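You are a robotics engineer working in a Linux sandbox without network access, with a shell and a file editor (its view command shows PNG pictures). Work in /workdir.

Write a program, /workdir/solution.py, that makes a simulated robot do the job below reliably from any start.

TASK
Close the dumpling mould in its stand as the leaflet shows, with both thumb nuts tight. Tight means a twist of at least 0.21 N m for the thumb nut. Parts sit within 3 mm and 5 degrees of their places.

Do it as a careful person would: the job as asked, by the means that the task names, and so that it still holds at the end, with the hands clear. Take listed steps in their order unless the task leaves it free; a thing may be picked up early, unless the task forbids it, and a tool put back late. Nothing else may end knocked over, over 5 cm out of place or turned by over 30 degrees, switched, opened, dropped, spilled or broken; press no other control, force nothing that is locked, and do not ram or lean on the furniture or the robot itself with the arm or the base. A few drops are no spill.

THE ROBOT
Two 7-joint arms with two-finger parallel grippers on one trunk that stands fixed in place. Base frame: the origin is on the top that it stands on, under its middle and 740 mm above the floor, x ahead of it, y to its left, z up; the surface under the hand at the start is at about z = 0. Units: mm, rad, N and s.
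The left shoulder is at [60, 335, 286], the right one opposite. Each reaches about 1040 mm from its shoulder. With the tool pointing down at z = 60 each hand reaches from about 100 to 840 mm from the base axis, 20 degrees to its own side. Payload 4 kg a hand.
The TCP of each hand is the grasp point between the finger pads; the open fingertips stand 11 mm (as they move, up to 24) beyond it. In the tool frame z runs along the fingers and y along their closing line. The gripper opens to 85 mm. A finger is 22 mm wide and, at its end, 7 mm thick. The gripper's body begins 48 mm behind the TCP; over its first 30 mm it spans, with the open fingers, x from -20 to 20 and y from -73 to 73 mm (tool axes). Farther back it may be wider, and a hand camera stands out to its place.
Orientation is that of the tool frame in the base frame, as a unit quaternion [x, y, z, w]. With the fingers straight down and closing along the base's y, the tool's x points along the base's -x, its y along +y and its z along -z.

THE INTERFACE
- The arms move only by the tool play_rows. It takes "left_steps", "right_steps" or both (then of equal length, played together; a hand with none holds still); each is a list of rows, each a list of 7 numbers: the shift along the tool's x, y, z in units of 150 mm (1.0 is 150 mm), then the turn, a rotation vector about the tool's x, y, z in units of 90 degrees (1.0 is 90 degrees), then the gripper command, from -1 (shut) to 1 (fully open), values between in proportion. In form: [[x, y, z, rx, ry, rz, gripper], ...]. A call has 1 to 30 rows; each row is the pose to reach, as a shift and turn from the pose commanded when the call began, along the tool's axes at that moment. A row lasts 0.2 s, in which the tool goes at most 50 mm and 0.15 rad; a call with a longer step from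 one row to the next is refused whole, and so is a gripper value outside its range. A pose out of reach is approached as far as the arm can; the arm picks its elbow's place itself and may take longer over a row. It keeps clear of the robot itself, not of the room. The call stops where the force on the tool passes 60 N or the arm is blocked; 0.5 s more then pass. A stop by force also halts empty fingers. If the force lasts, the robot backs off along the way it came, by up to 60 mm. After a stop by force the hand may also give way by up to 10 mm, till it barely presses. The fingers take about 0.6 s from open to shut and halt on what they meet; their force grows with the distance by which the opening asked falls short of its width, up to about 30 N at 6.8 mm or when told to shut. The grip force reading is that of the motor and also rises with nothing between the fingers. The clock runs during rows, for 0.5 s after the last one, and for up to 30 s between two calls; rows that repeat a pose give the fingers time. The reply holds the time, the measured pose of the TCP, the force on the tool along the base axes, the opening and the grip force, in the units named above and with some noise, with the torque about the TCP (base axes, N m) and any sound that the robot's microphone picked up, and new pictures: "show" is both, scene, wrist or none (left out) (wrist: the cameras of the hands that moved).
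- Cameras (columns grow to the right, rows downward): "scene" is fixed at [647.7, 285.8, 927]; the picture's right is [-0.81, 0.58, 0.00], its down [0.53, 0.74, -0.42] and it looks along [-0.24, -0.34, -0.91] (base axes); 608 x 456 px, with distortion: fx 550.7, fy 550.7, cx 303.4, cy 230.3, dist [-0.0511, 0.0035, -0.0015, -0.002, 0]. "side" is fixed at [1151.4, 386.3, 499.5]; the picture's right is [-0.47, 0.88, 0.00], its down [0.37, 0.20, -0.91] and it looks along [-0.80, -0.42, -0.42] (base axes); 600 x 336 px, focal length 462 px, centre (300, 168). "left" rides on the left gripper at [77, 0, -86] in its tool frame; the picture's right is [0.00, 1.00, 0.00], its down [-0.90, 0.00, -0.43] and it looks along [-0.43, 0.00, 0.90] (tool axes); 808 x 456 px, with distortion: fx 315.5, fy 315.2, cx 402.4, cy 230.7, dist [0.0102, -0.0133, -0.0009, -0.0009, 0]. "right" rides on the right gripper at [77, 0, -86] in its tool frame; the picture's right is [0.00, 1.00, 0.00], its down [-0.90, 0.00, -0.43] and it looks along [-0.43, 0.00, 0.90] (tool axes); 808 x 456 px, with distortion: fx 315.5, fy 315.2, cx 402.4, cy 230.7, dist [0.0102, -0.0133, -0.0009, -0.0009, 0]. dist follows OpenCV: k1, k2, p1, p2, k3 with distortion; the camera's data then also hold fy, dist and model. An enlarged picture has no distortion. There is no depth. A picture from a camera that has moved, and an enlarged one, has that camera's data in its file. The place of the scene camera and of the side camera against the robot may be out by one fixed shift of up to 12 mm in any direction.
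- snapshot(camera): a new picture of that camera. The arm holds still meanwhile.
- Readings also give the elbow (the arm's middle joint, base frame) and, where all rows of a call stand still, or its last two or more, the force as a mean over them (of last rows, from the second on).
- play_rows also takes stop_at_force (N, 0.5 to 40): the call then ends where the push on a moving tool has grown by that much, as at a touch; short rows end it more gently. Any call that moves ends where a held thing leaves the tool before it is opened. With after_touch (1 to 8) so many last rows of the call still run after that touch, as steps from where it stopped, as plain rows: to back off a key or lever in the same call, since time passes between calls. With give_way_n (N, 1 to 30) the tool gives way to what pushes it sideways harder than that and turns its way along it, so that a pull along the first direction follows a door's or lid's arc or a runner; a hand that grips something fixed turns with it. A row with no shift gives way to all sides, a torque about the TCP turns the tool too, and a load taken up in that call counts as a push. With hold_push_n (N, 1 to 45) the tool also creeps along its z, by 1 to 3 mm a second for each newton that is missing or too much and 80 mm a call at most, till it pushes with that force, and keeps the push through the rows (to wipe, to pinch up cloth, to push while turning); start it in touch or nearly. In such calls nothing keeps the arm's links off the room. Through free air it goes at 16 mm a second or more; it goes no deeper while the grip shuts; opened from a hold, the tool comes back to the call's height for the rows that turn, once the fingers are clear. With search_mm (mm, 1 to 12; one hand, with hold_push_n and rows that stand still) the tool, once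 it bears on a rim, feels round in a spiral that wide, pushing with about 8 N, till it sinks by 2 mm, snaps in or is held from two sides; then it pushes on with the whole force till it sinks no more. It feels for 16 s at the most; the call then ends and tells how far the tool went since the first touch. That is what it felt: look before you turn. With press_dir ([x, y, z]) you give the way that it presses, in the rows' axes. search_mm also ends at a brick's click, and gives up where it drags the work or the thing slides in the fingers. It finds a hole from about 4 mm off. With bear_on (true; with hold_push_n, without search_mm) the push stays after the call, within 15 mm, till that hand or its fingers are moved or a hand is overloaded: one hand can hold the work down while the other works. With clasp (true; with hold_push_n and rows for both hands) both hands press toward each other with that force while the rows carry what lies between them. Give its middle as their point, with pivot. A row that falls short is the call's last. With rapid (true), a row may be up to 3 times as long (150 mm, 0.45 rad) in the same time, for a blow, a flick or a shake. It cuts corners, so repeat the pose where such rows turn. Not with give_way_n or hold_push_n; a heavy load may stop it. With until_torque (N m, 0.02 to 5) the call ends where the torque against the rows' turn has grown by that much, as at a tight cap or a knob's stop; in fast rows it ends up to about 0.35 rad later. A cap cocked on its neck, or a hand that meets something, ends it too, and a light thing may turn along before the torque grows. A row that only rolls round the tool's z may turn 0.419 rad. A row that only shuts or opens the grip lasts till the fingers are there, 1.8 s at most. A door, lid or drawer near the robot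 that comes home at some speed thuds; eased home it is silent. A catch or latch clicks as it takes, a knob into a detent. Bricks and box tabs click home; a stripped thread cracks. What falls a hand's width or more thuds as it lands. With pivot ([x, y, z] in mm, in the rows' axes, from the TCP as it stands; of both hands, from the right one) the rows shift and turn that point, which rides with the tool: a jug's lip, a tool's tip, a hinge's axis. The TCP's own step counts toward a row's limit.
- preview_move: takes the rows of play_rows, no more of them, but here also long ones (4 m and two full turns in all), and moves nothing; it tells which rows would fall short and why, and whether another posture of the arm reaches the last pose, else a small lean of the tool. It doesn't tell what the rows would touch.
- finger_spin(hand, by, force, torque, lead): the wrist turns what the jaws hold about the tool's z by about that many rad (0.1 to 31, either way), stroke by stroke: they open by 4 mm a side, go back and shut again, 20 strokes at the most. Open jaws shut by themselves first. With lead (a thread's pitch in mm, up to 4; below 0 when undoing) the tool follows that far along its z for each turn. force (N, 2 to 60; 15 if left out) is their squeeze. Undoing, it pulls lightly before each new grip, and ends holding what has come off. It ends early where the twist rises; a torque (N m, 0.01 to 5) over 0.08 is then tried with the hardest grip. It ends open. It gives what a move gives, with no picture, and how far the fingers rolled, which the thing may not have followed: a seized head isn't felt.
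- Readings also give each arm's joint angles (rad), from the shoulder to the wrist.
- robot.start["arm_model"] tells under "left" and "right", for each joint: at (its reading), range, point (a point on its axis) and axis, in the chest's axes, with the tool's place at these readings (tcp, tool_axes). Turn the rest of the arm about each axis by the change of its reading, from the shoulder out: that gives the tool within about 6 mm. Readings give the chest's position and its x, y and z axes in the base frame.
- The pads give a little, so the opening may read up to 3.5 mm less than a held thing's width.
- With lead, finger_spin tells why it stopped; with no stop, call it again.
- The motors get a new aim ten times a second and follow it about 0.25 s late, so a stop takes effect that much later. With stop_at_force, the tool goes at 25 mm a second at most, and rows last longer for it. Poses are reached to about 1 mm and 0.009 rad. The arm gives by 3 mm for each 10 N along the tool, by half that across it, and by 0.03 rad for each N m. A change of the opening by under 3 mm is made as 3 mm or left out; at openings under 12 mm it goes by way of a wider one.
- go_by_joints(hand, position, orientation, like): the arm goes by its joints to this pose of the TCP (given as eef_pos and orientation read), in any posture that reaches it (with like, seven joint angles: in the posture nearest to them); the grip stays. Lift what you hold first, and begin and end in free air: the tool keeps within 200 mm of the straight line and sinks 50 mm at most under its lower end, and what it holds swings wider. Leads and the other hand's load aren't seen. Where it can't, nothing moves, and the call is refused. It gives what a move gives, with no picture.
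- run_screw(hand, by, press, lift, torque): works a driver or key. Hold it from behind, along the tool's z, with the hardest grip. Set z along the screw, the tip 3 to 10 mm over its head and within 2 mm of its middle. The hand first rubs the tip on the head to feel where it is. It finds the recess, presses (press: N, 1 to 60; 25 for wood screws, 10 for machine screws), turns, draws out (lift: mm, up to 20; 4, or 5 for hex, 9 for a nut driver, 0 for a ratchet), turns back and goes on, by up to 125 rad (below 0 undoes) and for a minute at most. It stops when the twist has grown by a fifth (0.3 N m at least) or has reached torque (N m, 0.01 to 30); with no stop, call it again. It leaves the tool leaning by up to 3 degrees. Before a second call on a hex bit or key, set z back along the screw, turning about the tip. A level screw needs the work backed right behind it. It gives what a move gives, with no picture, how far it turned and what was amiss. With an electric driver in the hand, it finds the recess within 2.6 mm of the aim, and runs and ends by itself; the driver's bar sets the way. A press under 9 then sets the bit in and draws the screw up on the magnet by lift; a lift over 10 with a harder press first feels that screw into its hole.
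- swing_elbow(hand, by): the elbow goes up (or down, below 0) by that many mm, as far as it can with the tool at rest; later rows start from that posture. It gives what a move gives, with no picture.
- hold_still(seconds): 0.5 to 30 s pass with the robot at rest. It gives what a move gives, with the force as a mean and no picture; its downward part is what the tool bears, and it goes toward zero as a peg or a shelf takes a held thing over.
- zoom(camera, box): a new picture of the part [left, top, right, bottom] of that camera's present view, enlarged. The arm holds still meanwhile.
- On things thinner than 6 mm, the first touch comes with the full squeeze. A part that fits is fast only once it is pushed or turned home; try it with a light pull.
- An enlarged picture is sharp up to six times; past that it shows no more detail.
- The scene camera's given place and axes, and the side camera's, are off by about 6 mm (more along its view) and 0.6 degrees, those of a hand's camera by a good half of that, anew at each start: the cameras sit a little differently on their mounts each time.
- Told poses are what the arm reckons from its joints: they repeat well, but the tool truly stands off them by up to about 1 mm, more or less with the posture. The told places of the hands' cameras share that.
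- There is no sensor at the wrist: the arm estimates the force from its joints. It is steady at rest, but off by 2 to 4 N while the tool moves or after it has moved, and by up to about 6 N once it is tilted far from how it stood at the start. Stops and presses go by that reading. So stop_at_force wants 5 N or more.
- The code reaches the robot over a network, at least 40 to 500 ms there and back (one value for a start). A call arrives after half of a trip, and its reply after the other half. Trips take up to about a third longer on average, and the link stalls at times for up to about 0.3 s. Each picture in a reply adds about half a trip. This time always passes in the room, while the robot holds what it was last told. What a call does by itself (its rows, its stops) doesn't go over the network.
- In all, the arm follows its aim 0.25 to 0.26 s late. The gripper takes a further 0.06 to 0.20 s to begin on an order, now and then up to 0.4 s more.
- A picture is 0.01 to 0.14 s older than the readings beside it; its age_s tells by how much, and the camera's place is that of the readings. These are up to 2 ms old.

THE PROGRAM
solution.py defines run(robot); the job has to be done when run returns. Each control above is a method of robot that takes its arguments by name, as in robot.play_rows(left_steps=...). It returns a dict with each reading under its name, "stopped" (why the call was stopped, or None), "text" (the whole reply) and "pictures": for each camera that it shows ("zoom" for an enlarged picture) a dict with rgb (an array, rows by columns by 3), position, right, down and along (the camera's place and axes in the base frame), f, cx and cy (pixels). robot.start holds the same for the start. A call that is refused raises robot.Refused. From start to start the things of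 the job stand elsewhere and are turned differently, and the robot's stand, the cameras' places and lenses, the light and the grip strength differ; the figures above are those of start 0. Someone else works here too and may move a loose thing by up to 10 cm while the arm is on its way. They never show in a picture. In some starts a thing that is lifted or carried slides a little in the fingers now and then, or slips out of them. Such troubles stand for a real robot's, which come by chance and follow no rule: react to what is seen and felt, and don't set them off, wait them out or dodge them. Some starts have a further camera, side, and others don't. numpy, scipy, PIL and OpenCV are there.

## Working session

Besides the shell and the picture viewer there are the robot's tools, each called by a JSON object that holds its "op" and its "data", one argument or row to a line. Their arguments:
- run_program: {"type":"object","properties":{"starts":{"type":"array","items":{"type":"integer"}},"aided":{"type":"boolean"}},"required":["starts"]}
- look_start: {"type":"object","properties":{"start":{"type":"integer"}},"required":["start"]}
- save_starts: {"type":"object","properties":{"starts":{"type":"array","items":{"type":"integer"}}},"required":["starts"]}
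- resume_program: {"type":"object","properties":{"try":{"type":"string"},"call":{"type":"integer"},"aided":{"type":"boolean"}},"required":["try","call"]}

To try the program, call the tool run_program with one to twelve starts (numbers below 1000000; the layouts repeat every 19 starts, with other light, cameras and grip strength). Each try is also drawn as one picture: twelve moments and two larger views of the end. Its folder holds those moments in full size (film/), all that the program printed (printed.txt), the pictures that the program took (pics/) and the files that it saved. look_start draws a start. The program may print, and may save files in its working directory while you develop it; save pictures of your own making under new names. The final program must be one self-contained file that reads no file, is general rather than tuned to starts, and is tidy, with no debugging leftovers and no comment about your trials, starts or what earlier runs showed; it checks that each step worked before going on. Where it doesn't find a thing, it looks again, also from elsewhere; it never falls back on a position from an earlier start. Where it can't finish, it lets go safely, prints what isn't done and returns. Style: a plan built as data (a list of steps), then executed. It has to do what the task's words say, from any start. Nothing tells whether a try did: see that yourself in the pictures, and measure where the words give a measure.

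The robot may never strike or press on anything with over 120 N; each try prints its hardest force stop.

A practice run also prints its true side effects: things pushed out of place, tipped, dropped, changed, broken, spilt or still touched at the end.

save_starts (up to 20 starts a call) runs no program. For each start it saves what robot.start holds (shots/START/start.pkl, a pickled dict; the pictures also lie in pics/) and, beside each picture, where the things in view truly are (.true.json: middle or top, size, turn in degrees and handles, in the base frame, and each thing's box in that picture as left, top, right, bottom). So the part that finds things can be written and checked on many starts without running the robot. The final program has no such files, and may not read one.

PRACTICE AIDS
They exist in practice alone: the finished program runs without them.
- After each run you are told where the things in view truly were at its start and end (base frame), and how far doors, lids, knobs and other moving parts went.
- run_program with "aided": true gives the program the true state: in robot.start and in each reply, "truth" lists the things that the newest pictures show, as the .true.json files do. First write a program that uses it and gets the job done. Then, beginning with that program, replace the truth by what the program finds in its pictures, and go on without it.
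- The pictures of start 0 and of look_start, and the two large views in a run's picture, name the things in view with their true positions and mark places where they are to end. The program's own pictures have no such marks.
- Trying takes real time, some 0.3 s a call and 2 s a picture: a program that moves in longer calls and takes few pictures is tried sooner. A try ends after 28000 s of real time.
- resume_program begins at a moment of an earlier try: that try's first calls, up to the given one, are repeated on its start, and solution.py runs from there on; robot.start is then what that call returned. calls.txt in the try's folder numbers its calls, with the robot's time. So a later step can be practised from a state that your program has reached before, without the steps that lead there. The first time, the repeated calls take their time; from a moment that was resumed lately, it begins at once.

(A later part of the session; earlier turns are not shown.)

```bash
cd /workdir/dev; cat src/3_*.py
```

```text
# ---------------------------------------------------------------- seeing

Fit = namedtuple("Fit", "frame quality count matches")


class View:
    """One picture, its camera, and the bodies known to block its sight."""

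    def __init__(self, picture, mount=None, blockers=()):
        self.picture, self.mount, self.blockers = picture, mount, list(blockers)
        self.rgb = np.asarray(picture["rgb"], np.float32)
        u, _, v = np.linalg.svd(np.array([picture[k] for k in ("right", "down", "along")], float).T)
        self.told = pose(*picture["position"])
        self.told[:3, :3] = u @ v
        self.camera = self.told if mount is None else self.told @ twist(mount)

    @property
    def eye(self):
        return self.camera[:3, 3]

    def project(self, points, camera=None):
        """Pixels of points; those that the lens can't see land far outside."""
        local = apply(inv(self.camera if camera is None else camera), points)
        x, y = (local[..., k] / np.maximum(local[..., 2], 1e-3) for k in (0, 1))
        lens = self.picture
        k1, k2, p1, p2, k3 = lens.get("dist", (0, 0, 0, 0, 0))
        r = np.minimum(x * x + y * y, 2.6)
        swell = 1 + r * (k1 + r * (k2 + r * k3))
        u = x * swell + 2 * p1 * x * y + p2 * (r + 2 * x * x)
        v = y * swell + 2 * p2 * x * y + p1 * (r + 2 * y * y)
        pixels = np.stack([lens["f"] * u + lens["cx"], lens.get("fy", lens["f"]) * v + lens["cy"]], -1)
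        return np.where((r < 2.6)[..., None], pixels, -1e4)

    @cached_property
    def shade(self):
        return cv2.GaussianBlur(16 * np.sqrt(self.rgb), (0, 0), 0.7)

    @cached_property
    def colours(self):
        """For each colour a map from 0 to 1, judged against the table's own tan."""
        level = np.log(cv2.GaussianBlur(self.rgb, (0, 0), 0.8) + 8)
        red, blue, bright = level[..., 0] - level[..., 1], level[..., 2] - level[..., 1], level[..., 1]
        tan = (red > -0.03) & (red < 0.3) & (blue < -0.13) & (blue > -0.45)
        if tan.mean() > 0.02:
            red, blue, bright = (m - np.median(m[tan]) for m in (red, blue, bright))

        def ramp(value, none, full):
            return np.clip((value - none) / (full - none), 0, 1)

        grey = ramp(blue, 0.06, 0.13) * ramp(blue, 0.6, 0.45) * ramp(red, 0.25, 0.1)
        brass = ramp(blue, -0.15, -0.4)
        glare = ramp(bright, 0.3, 0.45) * cv2.dilate(brass, np.ones((41, 41)))
        return {"table": ramp(np.abs(blue), 0.15, 0.08) * ramp(np.abs(red), 0.25, 0.15),
                "dark": grey * ramp(bright, -0.2, -0.45),
                "light": np.maximum(grey * ramp(bright, -0.65, -0.4), ramp(bright, 0.35, 0.5) * (1 - brass)),
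                "pink": ramp(red, 0.15, 0.55) * ramp(blue, 0.05, 0.25),
                "blue": ramp(blue, 0.35, 0.6) * ramp(red, -0.1, -0.27),
                "brass": np.maximum(brass, glare)}

    def mask(self, bodies):
        """1 where none of the bodies covers the picture, else 0."""
        clear = np.ones(self.rgb.shape[:2], np.float32)
        for frame, solids in bodies:
            for solid in solids:
                pixels = self.project(apply(frame, solid.grid(max(solid.half) / 3)))
                pixels = pixels[pixels[:, 0] > -9e3]
                if len(pixels) > 2:
                    cv2.fillConvexPoly(clear, cv2.convexHull(pixels.round().astype(np.int32)), 0)
        return clear

    def read(self, image, points):
        """The image's values where the points appear, 0 outside it."""
        return sample(image, self.project(points))

    def sees(self, points, bodies=()):
        pixels = self.project(points)
        seen = ((pixels > 3) & (pixels < np.array(self.rgb.shape[1::-1]) - 4)).all(1)
        for frame, solids in [*self.blockers, *bodies]:
            eye, local = apply(inv(frame), self.eye), apply(inv(frame), points)
            for solid in solids:
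                seen &= ~solid.hides(eye, local)
        return seen

    def share(self, colour, points):
        """How much of the colour shows at the points in sight; None if few are."""
        seen = self.sees(points)
        if seen.mean() < 0.4:
            return None
        return float(self.read(self.colours[colour], points[seen][None]).mean())


def sample(image, pixels):
    return cv2.remap(image, pixels.astype(np.float32), None, cv2.INTER_LINEAR)


def search(shape, views, around, radius, cell, known=(), count=1):
    """The likeliest places (score, pose) of a thing standing on the table."""
    span = max(norm(np.array(points)[:, :2], axis=1).max() for _, _, points in shape.probes)
    size, pad = 2 * math.ceil(radius / cell) + 1, math.ceil(span / cell) + 1
    axis = (np.arange(size + 2 * pad) - size // 2 - pad) * cell
    xs, ys = np.meshgrid(around[0] + axis, around[1] + axis, indexing="ij")
    masks = [view.mask([*view.blockers, *known]) for view in views]
    layers = {}
    for colour, z in {(colour, p[2]) for colour, _, points in shape.probes for p in points}:
        points = np.stack([xs, ys, np.full(xs.shape, z)], -1)
        total, weight = 0.02 * 0.4, 0.02
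        for view, mask in zip(views, masks):
            both = view.read(np.dstack([view.colours[colour] * mask, mask]), points)
            total, weight = total + both[..., 0], weight + both[..., 1]
        layers[colour, z] = cv2.GaussianBlur(total / weight, (0, 0), 0.8)

    best, best_yaw = np.zeros((size, size)), np.zeros((size, size))
    turns = max(1, math.ceil(shape.period / min(10 * DEG, 1.5 * cell / span)))
    for yaw in np.arange(turns) * shape.period / turns:
        score = 1.0
        for colour, weight, points in shape.probes:
            cells = np.round(apply(pose(yaw=yaw), points)[:, :2] / cell).astype(int) + pad
            total = sum(layers[colour, p[2]][i:i + size, j:j + size] for p, (i, j) in zip(points, cells))
            score = score * (total / len(points)) ** weight
        best_yaw[score > best] = yaw
        best = np.maximum(best, score)

    xs, ys, places = xs[pad:-pad, pad:-pad], ys[pad:-pad, pad:-pad], []
    for _ in range(count):
        at = np.unravel_index(best.argmax(), best.shape)
        places.append((float(best[at]), pose(xs[at], ys[at], 0, best_yaw[at])))
        best[np.hypot(xs - xs[at], ys - ys[at]) < 0.9 * span] = 0
    return places


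def find_edges(image, pixels, normals, reach, signed):
    """Offsets along the normals to the edges nearby, and how strong these are."""
    steps = np.arange(-reach - 1.5, reach + 1.51, 0.5)
    lanes = pixels[:, None] + normals[:, None] * steps[:, None]
    side = (normals[:, ::-1] * (1, -1))[:, None]
    profile = sum(sample(image, lanes + k * side) for k in (-1, 0, 1)) / 3
    change = profile[:, :-2] - profile[:, 2:]
    change, steps = (np.maximum(change, 0) if signed else norm(change, axis=2)), steps[1:-1]
    before, here, after = change[:, :-2], change[:, 1:-1], change[:, 2:]
    merit = here * (here >= before) * (here >= after) * np.exp(-(steps[1:-1] / reach) ** 2)
    at = np.arange(len(pixels)), merit.argmax(1)
    bend = np.minimum(before[at] - 2 * here[at] + after[at], -1e-6)
    offsets = steps[1:-1][at[1]] + 0.25 * np.clip((before[at] - after[at]) / bend, -1, 1)
    return offsets, here[at] * (merit[at] > 0)


def fit(shape, view, guess, spread, known=(), reach=4.0):
    """Move a thing's edges onto the picture's; spread is the doubt about the guess."""
    spread, state = np.array(spread, float), np.zeros(6)
    schedule = [reach]
    while schedule[-1] > 0.5:
        schedule.append(schedule[-1] * 0.7)
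    for reach in schedule + schedule[-1:]:
        frame = guess @ twist(state)
        edges = shape.edges(apply(inv(frame), view.eye))
        others = [] if shape.is_half else [body(shape, frame)]
        edges = edges[view.sees(apply(frame, edges[:, :3]), [*known, *others])]
        if len(edges) < 15:
            return Fit(frame, 0.0, 0, None)
        points = edges[:, :3]
        pixels = view.project(apply(frame, points))
        along = view.project(apply(frame, points + 0.1 * edges[:, 3:])) - pixels
        normals = along[:, ::-1] * (-1, 1) / np.maximum(norm(along, axis=1), 1e-9)[:, None]
        scale = view.picture["f"] / norm(frame[:3, 3] - view.eye)
        by_colour = shape.is_half and reach > 0.9
        image = 100 * view.colours[shape.colour] if by_colour else view.shade
        offsets, strength = find_edges(image, pixels, normals, max(1.5, reach * scale), by_colour)
        trust = np.clip((strength - 1.5) / 5, 0, 1)
        slopes = np.stack([((view.project(apply(guess @ twist(state + nudge), points)) - pixels) * normals).sum(1)
                           for nudge in 1e-4 * np.eye(6)], 1) / 1e-4
        step, tolerance = np.zeros(6), max(0.4, 0.3 * reach * scale)
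        for width in (3, 2, 1, 1, 1):
            weights = trust / (1 + ((offsets - slopes @ step) / (width * tolerance)) ** 2) ** 2 / (1 + tolerance) ** 2
            step = np.linalg.solve(slopes.T @ (slopes * weights[:, None]) + np.diag(spread ** -2),
                                   slopes.T @ (weights * offsets) - state / spread ** 2)
        state += step
    good = (np.abs(offsets - slopes @ step) < 0.8) & (strength > 3)
    matches = points[good], (pixels + normals * offsets[:, None])[good], normals[good]
    return Fit(guess @ twist(state), float(good.mean()), int(good.sum()), matches)


def best_of(fits):
    return max(fits, key=lambda result: result.quality)


def calibrate(sightings):
    """The camera's error on its mount, from (view, fit) pairs of the standing stand."""
    first = sightings[0][1].frame
    spread = np.r_[[4.0] * 3, [0.4 * DEG] * 3, 20, 20, 0.4, 0.1, [0.25] * 3 * len(sightings)]

    def stand(x):
        return pose(*(x[6:9] + (*first[:2, 3], 0)), yaw_of(first) + x[9])

    def errors(x):
        parts = [x / spread]
        for (view, found), shift in zip(sightings, x[10:].reshape(-1, 3)):
            points, pixels, normals = found.matches
            seen = view.project(apply(stand(x), points) + shift, view.told @ twist(x[:6]))
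            parts.append(((seen - pixels) * normals).sum(1))
        return np.concatenate(parts)

    result = least_squares(errors, np.zeros(len(spread)), x_scale=spread)
    return result.x[:6], stand(result.x), float(np.sqrt(np.mean(result.fun ** 2)))


def marks_agree(view, stand):
    """Positive if the stand's marks show where this pose has them, negative if turned round."""
    total = 0.0
    for sign, frame in ((1, stand), (-1, stand @ HALF_TURN)):
        for colour, (x, y) in MARKS.items():
            total += sign * (view.share(colour, apply(frame, ring(x, y - 1, FLOOR, 4.5, 8))) or 0)
    return total


def shows_mouth(view, shape, frame):
    """Whether the camera, from behind a half with this pose, looks through the mouth of its cavity."""
    x, y, z = apply(inv(frame), view.eye) - (9, 0, 52)
    mouth = view.share(shape.colour, apply(frame, [(i, j, 52) for i in (8, 10) for j in (-5, 0, 5)]))
    cheeks = view.share(shape.colour, apply(frame, [(i, j, 52) for i in (-2, 4) for j in (-17.5, 17.5)]))
    if -x < max(0.27 * z, 0.8 * abs(y)) or mouth is None or cheeks is None:
        return False
    return cheeks > 0.55 and mouth < 0.3 * cheeks


def blot(shape, views, around, radius, heights, alike):
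    """The point (share, xyz) round which most of a part's colour shows, leaving out what looks alike."""
    axis = np.arange(-radius, radius + 1, 4.0)
    points = np.stack(np.meshgrid(around[0] + axis, around[1] + axis, heights, indexing="ij"), -1)
    votes = np.mean([view.read(view.colours[shape.colour] * view.mask([*view.blockers, *alike]),
                               points.reshape(len(axis), -1, 3)) for view in views], 0)
    votes = gaussian_filter(votes.reshape(points.shape[:3]) ** 2, shape.solids[0].half[1] / 8)
    at = np.unravel_index(votes.argmax(), votes.shape)
    return float(votes[at]), points[at]


class Silhouette:
    """What a picture shows of a part's colour, laid out on the level plane through its middle."""

    SIZE = 141

    def __init__(self, view, shape, middle, known, alike):
        self.eye, self.middle = view.eye, middle
        self.cell = 3.2 * norm(shape.solids[0].half) / self.SIZE
        axis = (np.arange(self.SIZE) - self.SIZE // 2) * self.cell
        points = middle + np.stack(np.meshgrid(axis, axis, 0), -1)[:, :, 0]
        self.weight = view.read(view.mask(alike), points)
        self.weight *= view.sees(points.reshape(-1, 3), known).reshape(self.weight.shape)
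        self.colour = self.weight * view.read(view.colours[shape.colour], points)
        self.area = self.colour.sum()

    def compare(self, hulls):
        """The areas that the picture and the hulls both cover, and that either covers."""
        cover = np.zeros_like(self.weight)
        for hull in hulls:
            rays = hull - self.eye
            flat = self.eye + rays * (self.middle[2] - self.eye[2]) / np.minimum(rays[:, 2:], -5) - self.middle
            corners = 16 * (flat[:, :2] / self.cell + self.SIZE // 2)
            cv2.fillConvexPoly(cover, cv2.convexHull(corners.astype(np.int32)), 1, shift=4)
        both = np.vdot(cover, self.colour)
        return both, self.area + np.vdot(cover, self.weight) - both


def overlap(shape, frame, silhouettes):
    """How well a part's pose agrees with the silhouettes, from 0 to 1."""
    hulls = [apply(frame, solid.corners) for solid in shape.figure]
    both, either = np.sum([silhouette.compare(hulls) for silhouette in silhouettes], 0)
    return float(both / max(either, 1.0))


def locate(shape, silhouettes, supports):
    """The (overlap, pose) of a part that may lie any way up, on one of the supports."""
    main = shape.solids[0]
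    foot, levers = pose(*-main.middle), np.r_[1, 1, 1, [1.3 / norm(main.half)] * 3]
    cube = [twist([0, 0, 0, *vector]) for vector in Rotation.create_group("O").as_rotvec()]

    def polish(score, frame, size):
        for nudge in np.vstack([np.diag(size * levers), np.diag(-size * levers)] * 2):
            trial = twist(nudge) @ frame
            trial[:3, 3] = frame[:3, 3] + nudge[:3]
            score, frame = max((score, frame), rate(trial), key=lambda pair: pair[0])
        return score, frame

    def rate(frame):
        return overlap(shape, frame @ foot, silhouettes), frame

    def winnow(frames, rounds):
        rated = [rate(frame) for frame in frames]
        for count, size in rounds:
            rated = [polish(*pair, size) for pair in sorted(rated, key=lambda pair: -pair[0])[:count]]
        return rated

    turns = [pose(yaw=k * 22.5 * DEG) @ side for k in range(4) for side in cube]
    turns += [twist([0, 0, 0, *vector]) for vector in Rotation.random(200, random_state=0).as_rotvec()]
    rough = winnow([pose(*silhouettes[0].middle) @ way for way in turns], ((48, 5), (24, 3), (10, 2), (5, 1)))
    best = max(rough, key=lambda pair: pair[0])[1]
    twins = winnow([best @ side for side in cube], ((8, 2), (8, 1), (8, 0.5)))
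    score, best = max(twins, key=lambda pair: pair[0] - 0.01 * min(
        5, abs(clearance(apply(pair[1] @ foot, shape.points), supports))))
    return score, best @ foot
```

```bash
cd /workdir/dev; cat src/4_*.py
```

```text
# ---------------------------------------------------------------- the arms

ROW_UNITS = np.array([150.0] * 3 + [math.pi / 2] * 3)
CRUISE, WIDE_BERTH, BERTH, LIMB = 145.0, 25.0, 16.0, 66.0

# hold: the part's pose in the tool frame; rest: its pose when it is set down at the origin.
Load = namedtuple("Load", "shape hold width rest")


def heading(tool):
    return yaw_of(tool @ DOWN)


def raised(tool, height=CRUISE):
    return pose(z=max(0.0, height - tool[2, 3])) @ tool


def steep(tool):
    """The pose itself or, if it leans far, the upright one with the same heading."""
    return tool if tilt_of(tool @ DOWN) < 26 * DEG else pose(*tool[:3, 3], heading(tool)) @ DOWN


def blend(a, b, step=40.0, spin=None):
    """Tool poses a row apart from a to b, turning by spin about the vertical."""
    if spin is None:
        spin = wrap(heading(b) - heading(a))
    shift, lean = b[:3, 3] - a[:3, 3], untwist(inv(pose(yaw=spin) @ a) @ b)[3:]
    count = math.ceil(max(1, norm(shift) / step, (abs(spin) + norm(lean)) / 0.14))
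    poses = []
    for share in np.arange(1, count + 1) / count:
        poses.append(pose(yaw=share * spin) @ a @ turn(*(share * lean)))
        poses[-1][:3, 3] = a[:3, 3] + share * shift
    return poses


def rolls(tool, angle):
    count = max(1, math.ceil(abs(angle) / 0.2))
    return [tool @ pose(yaw=angle * k / count) for k in range(1, count + 1)]


class Chain:
    """An arm's joints, to tell beforehand how it would stand at a pose."""

    def __init__(self, start, hand):
        model, chest = start["arm_model"][hand], pose(*start["chest position"])
        chest[:3, :3] = np.array(start["chest axes"]).T
        self.home, self.limits = np.array(model["at"]), np.array(model["range"])
        self.points, self.axes = apply(chest, model["point"]), np.array(model["axis"]) @ chest[:3, :3].T
        self.axes /= norm(self.axes, axis=1)[:, None]
        tool = pose(*model["tcp"])
        tool[:3, :3] = np.array(model["tool_axes"]).T
        self.tool, self.shoulder = chest @ tool, self.points[1]
        self.winding = round(-self.axes[6] @ self.tool[:3, 2])  # last joint's turn per turn of the heading

    def forward(self, joints):
        """The tool's pose, and each joint's place and axis."""
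        turns = Rotation.from_rotvec(self.axes * (joints - self.home)[:, None]).as_matrix()
        frame, points, axes = np.eye(4), [], []
        for point, axis, rotation in zip(self.points, self.axes, turns):
            points.append(frame[:3, :3] @ point + frame[:3, 3])
            axes.append(frame[:3, :3] @ axis)
            step = pose(*(point - rotation @ point))
            step[:3, :3] = rotation
            frame = frame @ step
        return frame @ self.tool, np.array(points), np.array(axes)

    def solve(self, joints, target, mobility=1.0):
        """Joint angles by the least motion from the given ones, the last joint unlimited.

        None if the pose is out of reach, or needs a wrist so straight that it might flip.
        """
        low, high = self.limits[:6].T + np.array([[0.05, 0.05, 0.05, 0.33, 0.05, 0.05], [-0.05] * 6])
        joints = joints.copy()
        for _ in range(60):
            tool, points, axes = self.forward(joints)
            error = np.r_[target[:3, 3] - tool[:3, 3], 300 * untwist(target @ inv(tool))[3:]]
            if norm(error) < 0.5:
                return joints if joints[5] > 0.08 + 0.5 * tilt_of(target @ DOWN) and abs(joints[4]) < 1.9 else None
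            slopes = np.vstack([np.cross(axes, tool[:3, 3] - points).T, 300 * axes.T]) * mobility
            error *= min(1, 120 / norm(error))
            joints += slopes.T @ np.linalg.solve(slopes @ slopes.T + 100 * np.eye(6), error) * mobility
            joints[:6] = np.clip(joints[:6], low, high)
        return None

    def posture(self, tool):
        """The joint angles for a pose with the elbow at its highest, or None."""
        joints, mobility = np.array([0, 0.7, 0, 1.4, 0, 1.0, 0]), np.array([1, 1, 0, 1, 1, 1, 1])
        nearby = self.shoulder + (tool[:3, 3] - self.shoulder) * 550 / norm(tool[:2, 3] - self.shoulder[:2])
        joints = self.solve(joints, pose(*nearby[:2], CRUISE, heading(tool)) @ DOWN, mobility)
        if joints is not None:
            joints[6] = wrap(joints[6])
            joints = self.solve(joints, tool, mobility)
        return joints

    def limbs(self, joints):
        """Points along the upper arm and the forearm."""
        shoulder, elbow, wrist = self.forward(joints)[1][[1, 3, 5]]
        return np.vstack([np.linspace(shoulder, elbow, 10), np.linspace(elbow, wrist, 10)])

    def droop(self, joints):
        """How much higher the elbow could stand with the tool at rest."""
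        elbow, wrist = self.forward(joints)[1][[3, 5]] - self.shoulder
        axis = wrist / norm(wrist)
        out = elbow - (elbow @ axis) * axis
        return norm(out) * norm(axis[:2]) - out[2]


class Arm:
    """One arm with its gripper and its camera."""

    def __init__(self, robot, hand):
        self.robot, self.hand, self.chain = robot, hand, Chain(robot.start, hand)
        self.note(robot.start)
        self.aim, self.opening, self.mount, self.load, self.hemmed = self.tool, self.gap, None, None, False
        x, y, _ = self.chain.shoulder
        self.berth = (x + 260, y + math.copysign(325, y), 380)
        self.neighbours = [Body(np.eye(4), MAST), Body(pose(x, -y), COLUMN)]

    def note(self, reply):
        self.tool = pose(*reply[f"{self.hand}_eef_pos"])
        self.tool[:3, :3] = Rotation.from_quat(reply[f"{self.hand}_orientation"]).as_matrix()
        self.joints = np.array(reply[f"{self.hand}_joint angles"])
        self.gap, self.torque = reply[f"{self.hand}_finger_gap"], reply[f"{self.hand}_ft_torque"][2]
        return reply.get("stopped")

    def rows(self, poses, openings):
        return {f"{self.hand}_steps": [
            [*(untwist(inv(self.aim) @ frame) / ROW_UNITS).tolist(), min(1.0, opening / 42.5 - 1)]
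            for frame, opening in zip(poses, openings)]}

    def can_follow(self, poses):
        """Ask the robot whether it would get through the poses."""
        poses = poses[::-math.ceil(len(poses) / 30)][::-1]
        return "fall short" not in self.robot.preview_move(**self.rows(poses, [self.opening] * 30))["text"]

    def play(self, poses, openings=None, **guards):
        """Pass through poses that are a row apart; returns why it stopped, if it did."""
        openings = openings or [self.opening] * len(poses)
        self.opening = openings[-1]
        for first in range(0, len(poses), 21):
            batch = poses[first:first + 21]
            reply = self.robot.play_rows(**self.rows(batch, openings[first:]), **guards)
            stopped = self.note(reply)
            self.aim = self.tool if stopped else batch[-1]
            error = untwist(inv(self.aim) @ self.tool)
            if norm(error[:3]) > 12 or norm(error[3:]) > 0.12:
                stopped = "it fell short of its goal"
                if "out of reach" in reply["text"]:
                    self.aim = self.tool
            if self.load and self.gap < self.load.width - 6:
                name, self.load = self.load.shape.name, None
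                raise Trouble(f"the {name} slipped out of the fingers")
            if stopped:
                return stopped
        return None

    def follow(self, poses):
        """Move through free air, and keep the reckoned aim in step with the readings."""
        stopped = self.play(poses + poses[-1:])
        if stopped:
            self.hemmed = True
            raise Trouble(f"the {self.hand} arm was stopped: {stopped}")
        error = untwist(inv(self.aim) @ self.tool)
        shift, angle = norm(error[:3]), norm(error[3:])
        self.aim = self.aim @ twist(error * np.repeat([1 if shift > 1.6 else 0.35, 1 if angle > 0.015 else 0.35], 3))
        return shift

    def glide(self, target, step=40.0):
        """Go straight to a pose in free air."""
        for _ in range(3):
            if self.follow(blend(self.aim, target, step)) < 1.0:
                break

    def feel(self, target, step=2.0):
        """Creep to a pose; False if something is in the way."""
        stopped = self.play(blend(self.aim, target, step) + [target], stop_at_force=9)
        return not stopped and norm(self.tool[:3, 3] - target[:3, 3]) < 3.0

    def grip(self, opening):
        self.opening = opening
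        self.note(self.robot.play_rows(**{f"{self.hand}_steps": [[0.0] * 6 + [min(1.0, opening / 42.5 - 1)]]}))

    def lift_elbow(self):
        droop = self.chain.droop(self.joints)
        if droop > 30 and steep(self.aim) is self.aim:
            self.note(self.robot.swing_elbow(hand=self.hand, by=droop - 5))

    def unwind(self):
        """Rise high over everything and go by the joints to a plain posture at the arm's own side."""
        self.play(blend(self.aim, raised(self.aim, 420)))
        goal = raised(pose(*self.berth, math.pi) @ DOWN, 420)
        self.note(self.robot.go_by_joints(
            hand=self.hand, position=goal[:3, 3].tolist(), like=self.chain.posture(goal).tolist(),
            orientation=Rotation.from_matrix(goal[:3, :3]).as_quat().tolist()))
        self.aim, self.hemmed = self.tool, False

    def freer_way(self):
        """The sense, 1 or -1, in which the heading can turn the farther."""
        return -self.chain.winding * math.copysign(1, self.joints[6])

    def roll(self, angle, **guards):
        """Turn the tool about its own axis, as far as the wrist allows; returns why it stopped, if it did."""
        leeway = self.chain.limits[6, 1] + self.chain.winding * self.joints[6] - 0.1
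        return self.play(rolls(self.aim, np.clip(leeway, 0, angle)), **guards)

    def regrip(self, target, width):
        """Let go of a nut, roll back to the target and take hold again."""
        poses = [self.aim, *rolls(self.aim, wrap(heading(self.aim) - heading(target))), target]
        if self.play(poses + [target] * 2, [width + 9] * len(poses) + [0, 0]) or abs(self.gap - width) > 2.5:
            raise Trouble("the fingers missed the nut")

    def look(self):
        picture = self.robot.snapshot(camera=self.hand)["pictures"][self.hand]
        return View(picture, self.mount, [Body(self.tool, gripper(self.gap))])

    def strain(self, tool, bodies, sweep=0.0):
        """How near the wrist's stop the arm would come, rolling by sweep about a pose; None if it can't stand so."""
        joints = self.chain.posture(tool)
        if joints is None or clearance(self.chain.limbs(joints), bodies) < LIMB:
            return None
        return max(0.0, abs(wrap(joints[6])) + sweep - 2.3)


def nearest_first(arm, yaws):
    return sorted(yaws, key=lambda yaw: abs(wrap(yaw - heading(arm.aim))))


@lru_cache(maxsize=None)
def hand_points(opening):
    return np.vstack([solid.grid(7) for solid in gripper(opening)] + [solid.grid(16) for solid in WRIST])


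def cloud(tool, opening, load=None):
    """Points all over a hand and what it holds."""
    points = hand_points(round(opening))
    return apply(tool, np.vstack([points, apply(load.hold, load.shape.points)]) if load else points)


def room(tool, opening, bodies, load=None):
    """The least distance from a hand, and what it holds, to the bodies."""
    return clearance(cloud(tool, opening, load), bodies)


def routes(start, goal, spin):
    """Ways between two poses by the cruising height, the shortest first."""
    a, b = raised(start), raised(goal)
    vias = list(itertools.product((280, 400, 520), (-300, -150, 0, 150, 300), (CRUISE, 250, 380)))
    vias += [(*a[:2, 3], b[2, 3]), (*b[:2, 3], a[2, 3]), (*a[:2, 3], 380), (*b[:2, 3], 380)]
    vias.sort(key=lambda via: norm(via - a[:3, 3]) + norm(via - b[:3, 3]))
    for points in [(a[:3, 3], b[:3, 3]), *zip(vias, vias)]:
        before, after = (pose(*(point - end[:3, 3])) @ steep(end) for point, end in zip(points, (a, b)))
        yield (blend(start, a) + blend(a, before) + blend(before, after, spin=spin)
               + blend(after, b) + blend(b, goal))


def clear_routes(arm, goal, bodies):
    """Lists of poses that take the arm to the goal clear of the bodies."""
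    def stances(poses):
        joints, found = arm.joints, []
        for tool in poses[2::3] + poses[-1:]:
            joints = arm.chain.solve(joints, tool)
            if joints is None or clearance(arm.chain.limbs(joints), bodies) < least_limb:
                return None
            found.append(joints)
        return found

    def clear(poses):
        clouds = (cloud(tool, opening, arm.load) for tool in poses if tool[2, 3] > CRUISE - 1)
        return all(clearance(points, [thing]) > margin for points in clouds for thing, margin in margins)

    def margin_to(thing):
        at_ends = min(room(raised(tool), opening, [thing], arm.load) for tool in (arm.aim, goal))
        return min(WIDE_BERTH if thing.solids is LEAFLET.solids else 10, 0.7 * at_ends - 0.5)

    opening = arm.gap if arm.load else arm.opening
    margins = [(thing, margin_to(thing)) for thing in bodies]
    least_limb = min(LIMB, clearance(arm.chain.limbs(arm.joints), bodies) - 3)
    spin = wrap(heading(goal) - heading(arm.aim))
    for number, poses in enumerate(routes(arm.aim, goal, spin)):
        found = clear(poses) and stances(poses)
        if found and abs(found[-1][6]) > math.pi:
            unwound = spin - arm.chain.winding * math.copysign(2 * math.pi, found[-1][6])
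            poses = next(itertools.islice(routes(arm.aim, goal, unwound), number, None))
            found = clear(poses) and stances(poses)
        if found:
            yield [tool for tool, last in zip(poses, [arm.aim] + poses) if norm(tool - last) > 1e-6] or [goal]


def lowered(arm, route, bodies):
    """The same way with the load carried no higher than it needs to be."""
    def sunk(tool):
        points, height = cloud(tool, arm.gap, arm.load) - (0, 0, 8), tool[2, 3]
        while points[:, 2].min() > WIDE_BERTH and clearance(points, bodies) > BERTH:
            points, height = points - (0, 0, 8), height - 8
        return height

    level = [tool for tool in [arm.aim, *route] if tool[2, 3] > CRUISE - 1]
    level = level[:1] + [tool for a, b in zip(level, level[1:]) for tool in blend(a, b, 21)]
    heights = [sunk(tool) for tool in level]
    stops = [pose(z=max(heights[max(0, k - 1):k + 2]) - tool[2, 3]) @ tool for k, tool in enumerate(level)]
    return [tool for a, b in zip([arm.aim, *stops], [*stops, route[-1]]) for tool in blend(a, b)]
```

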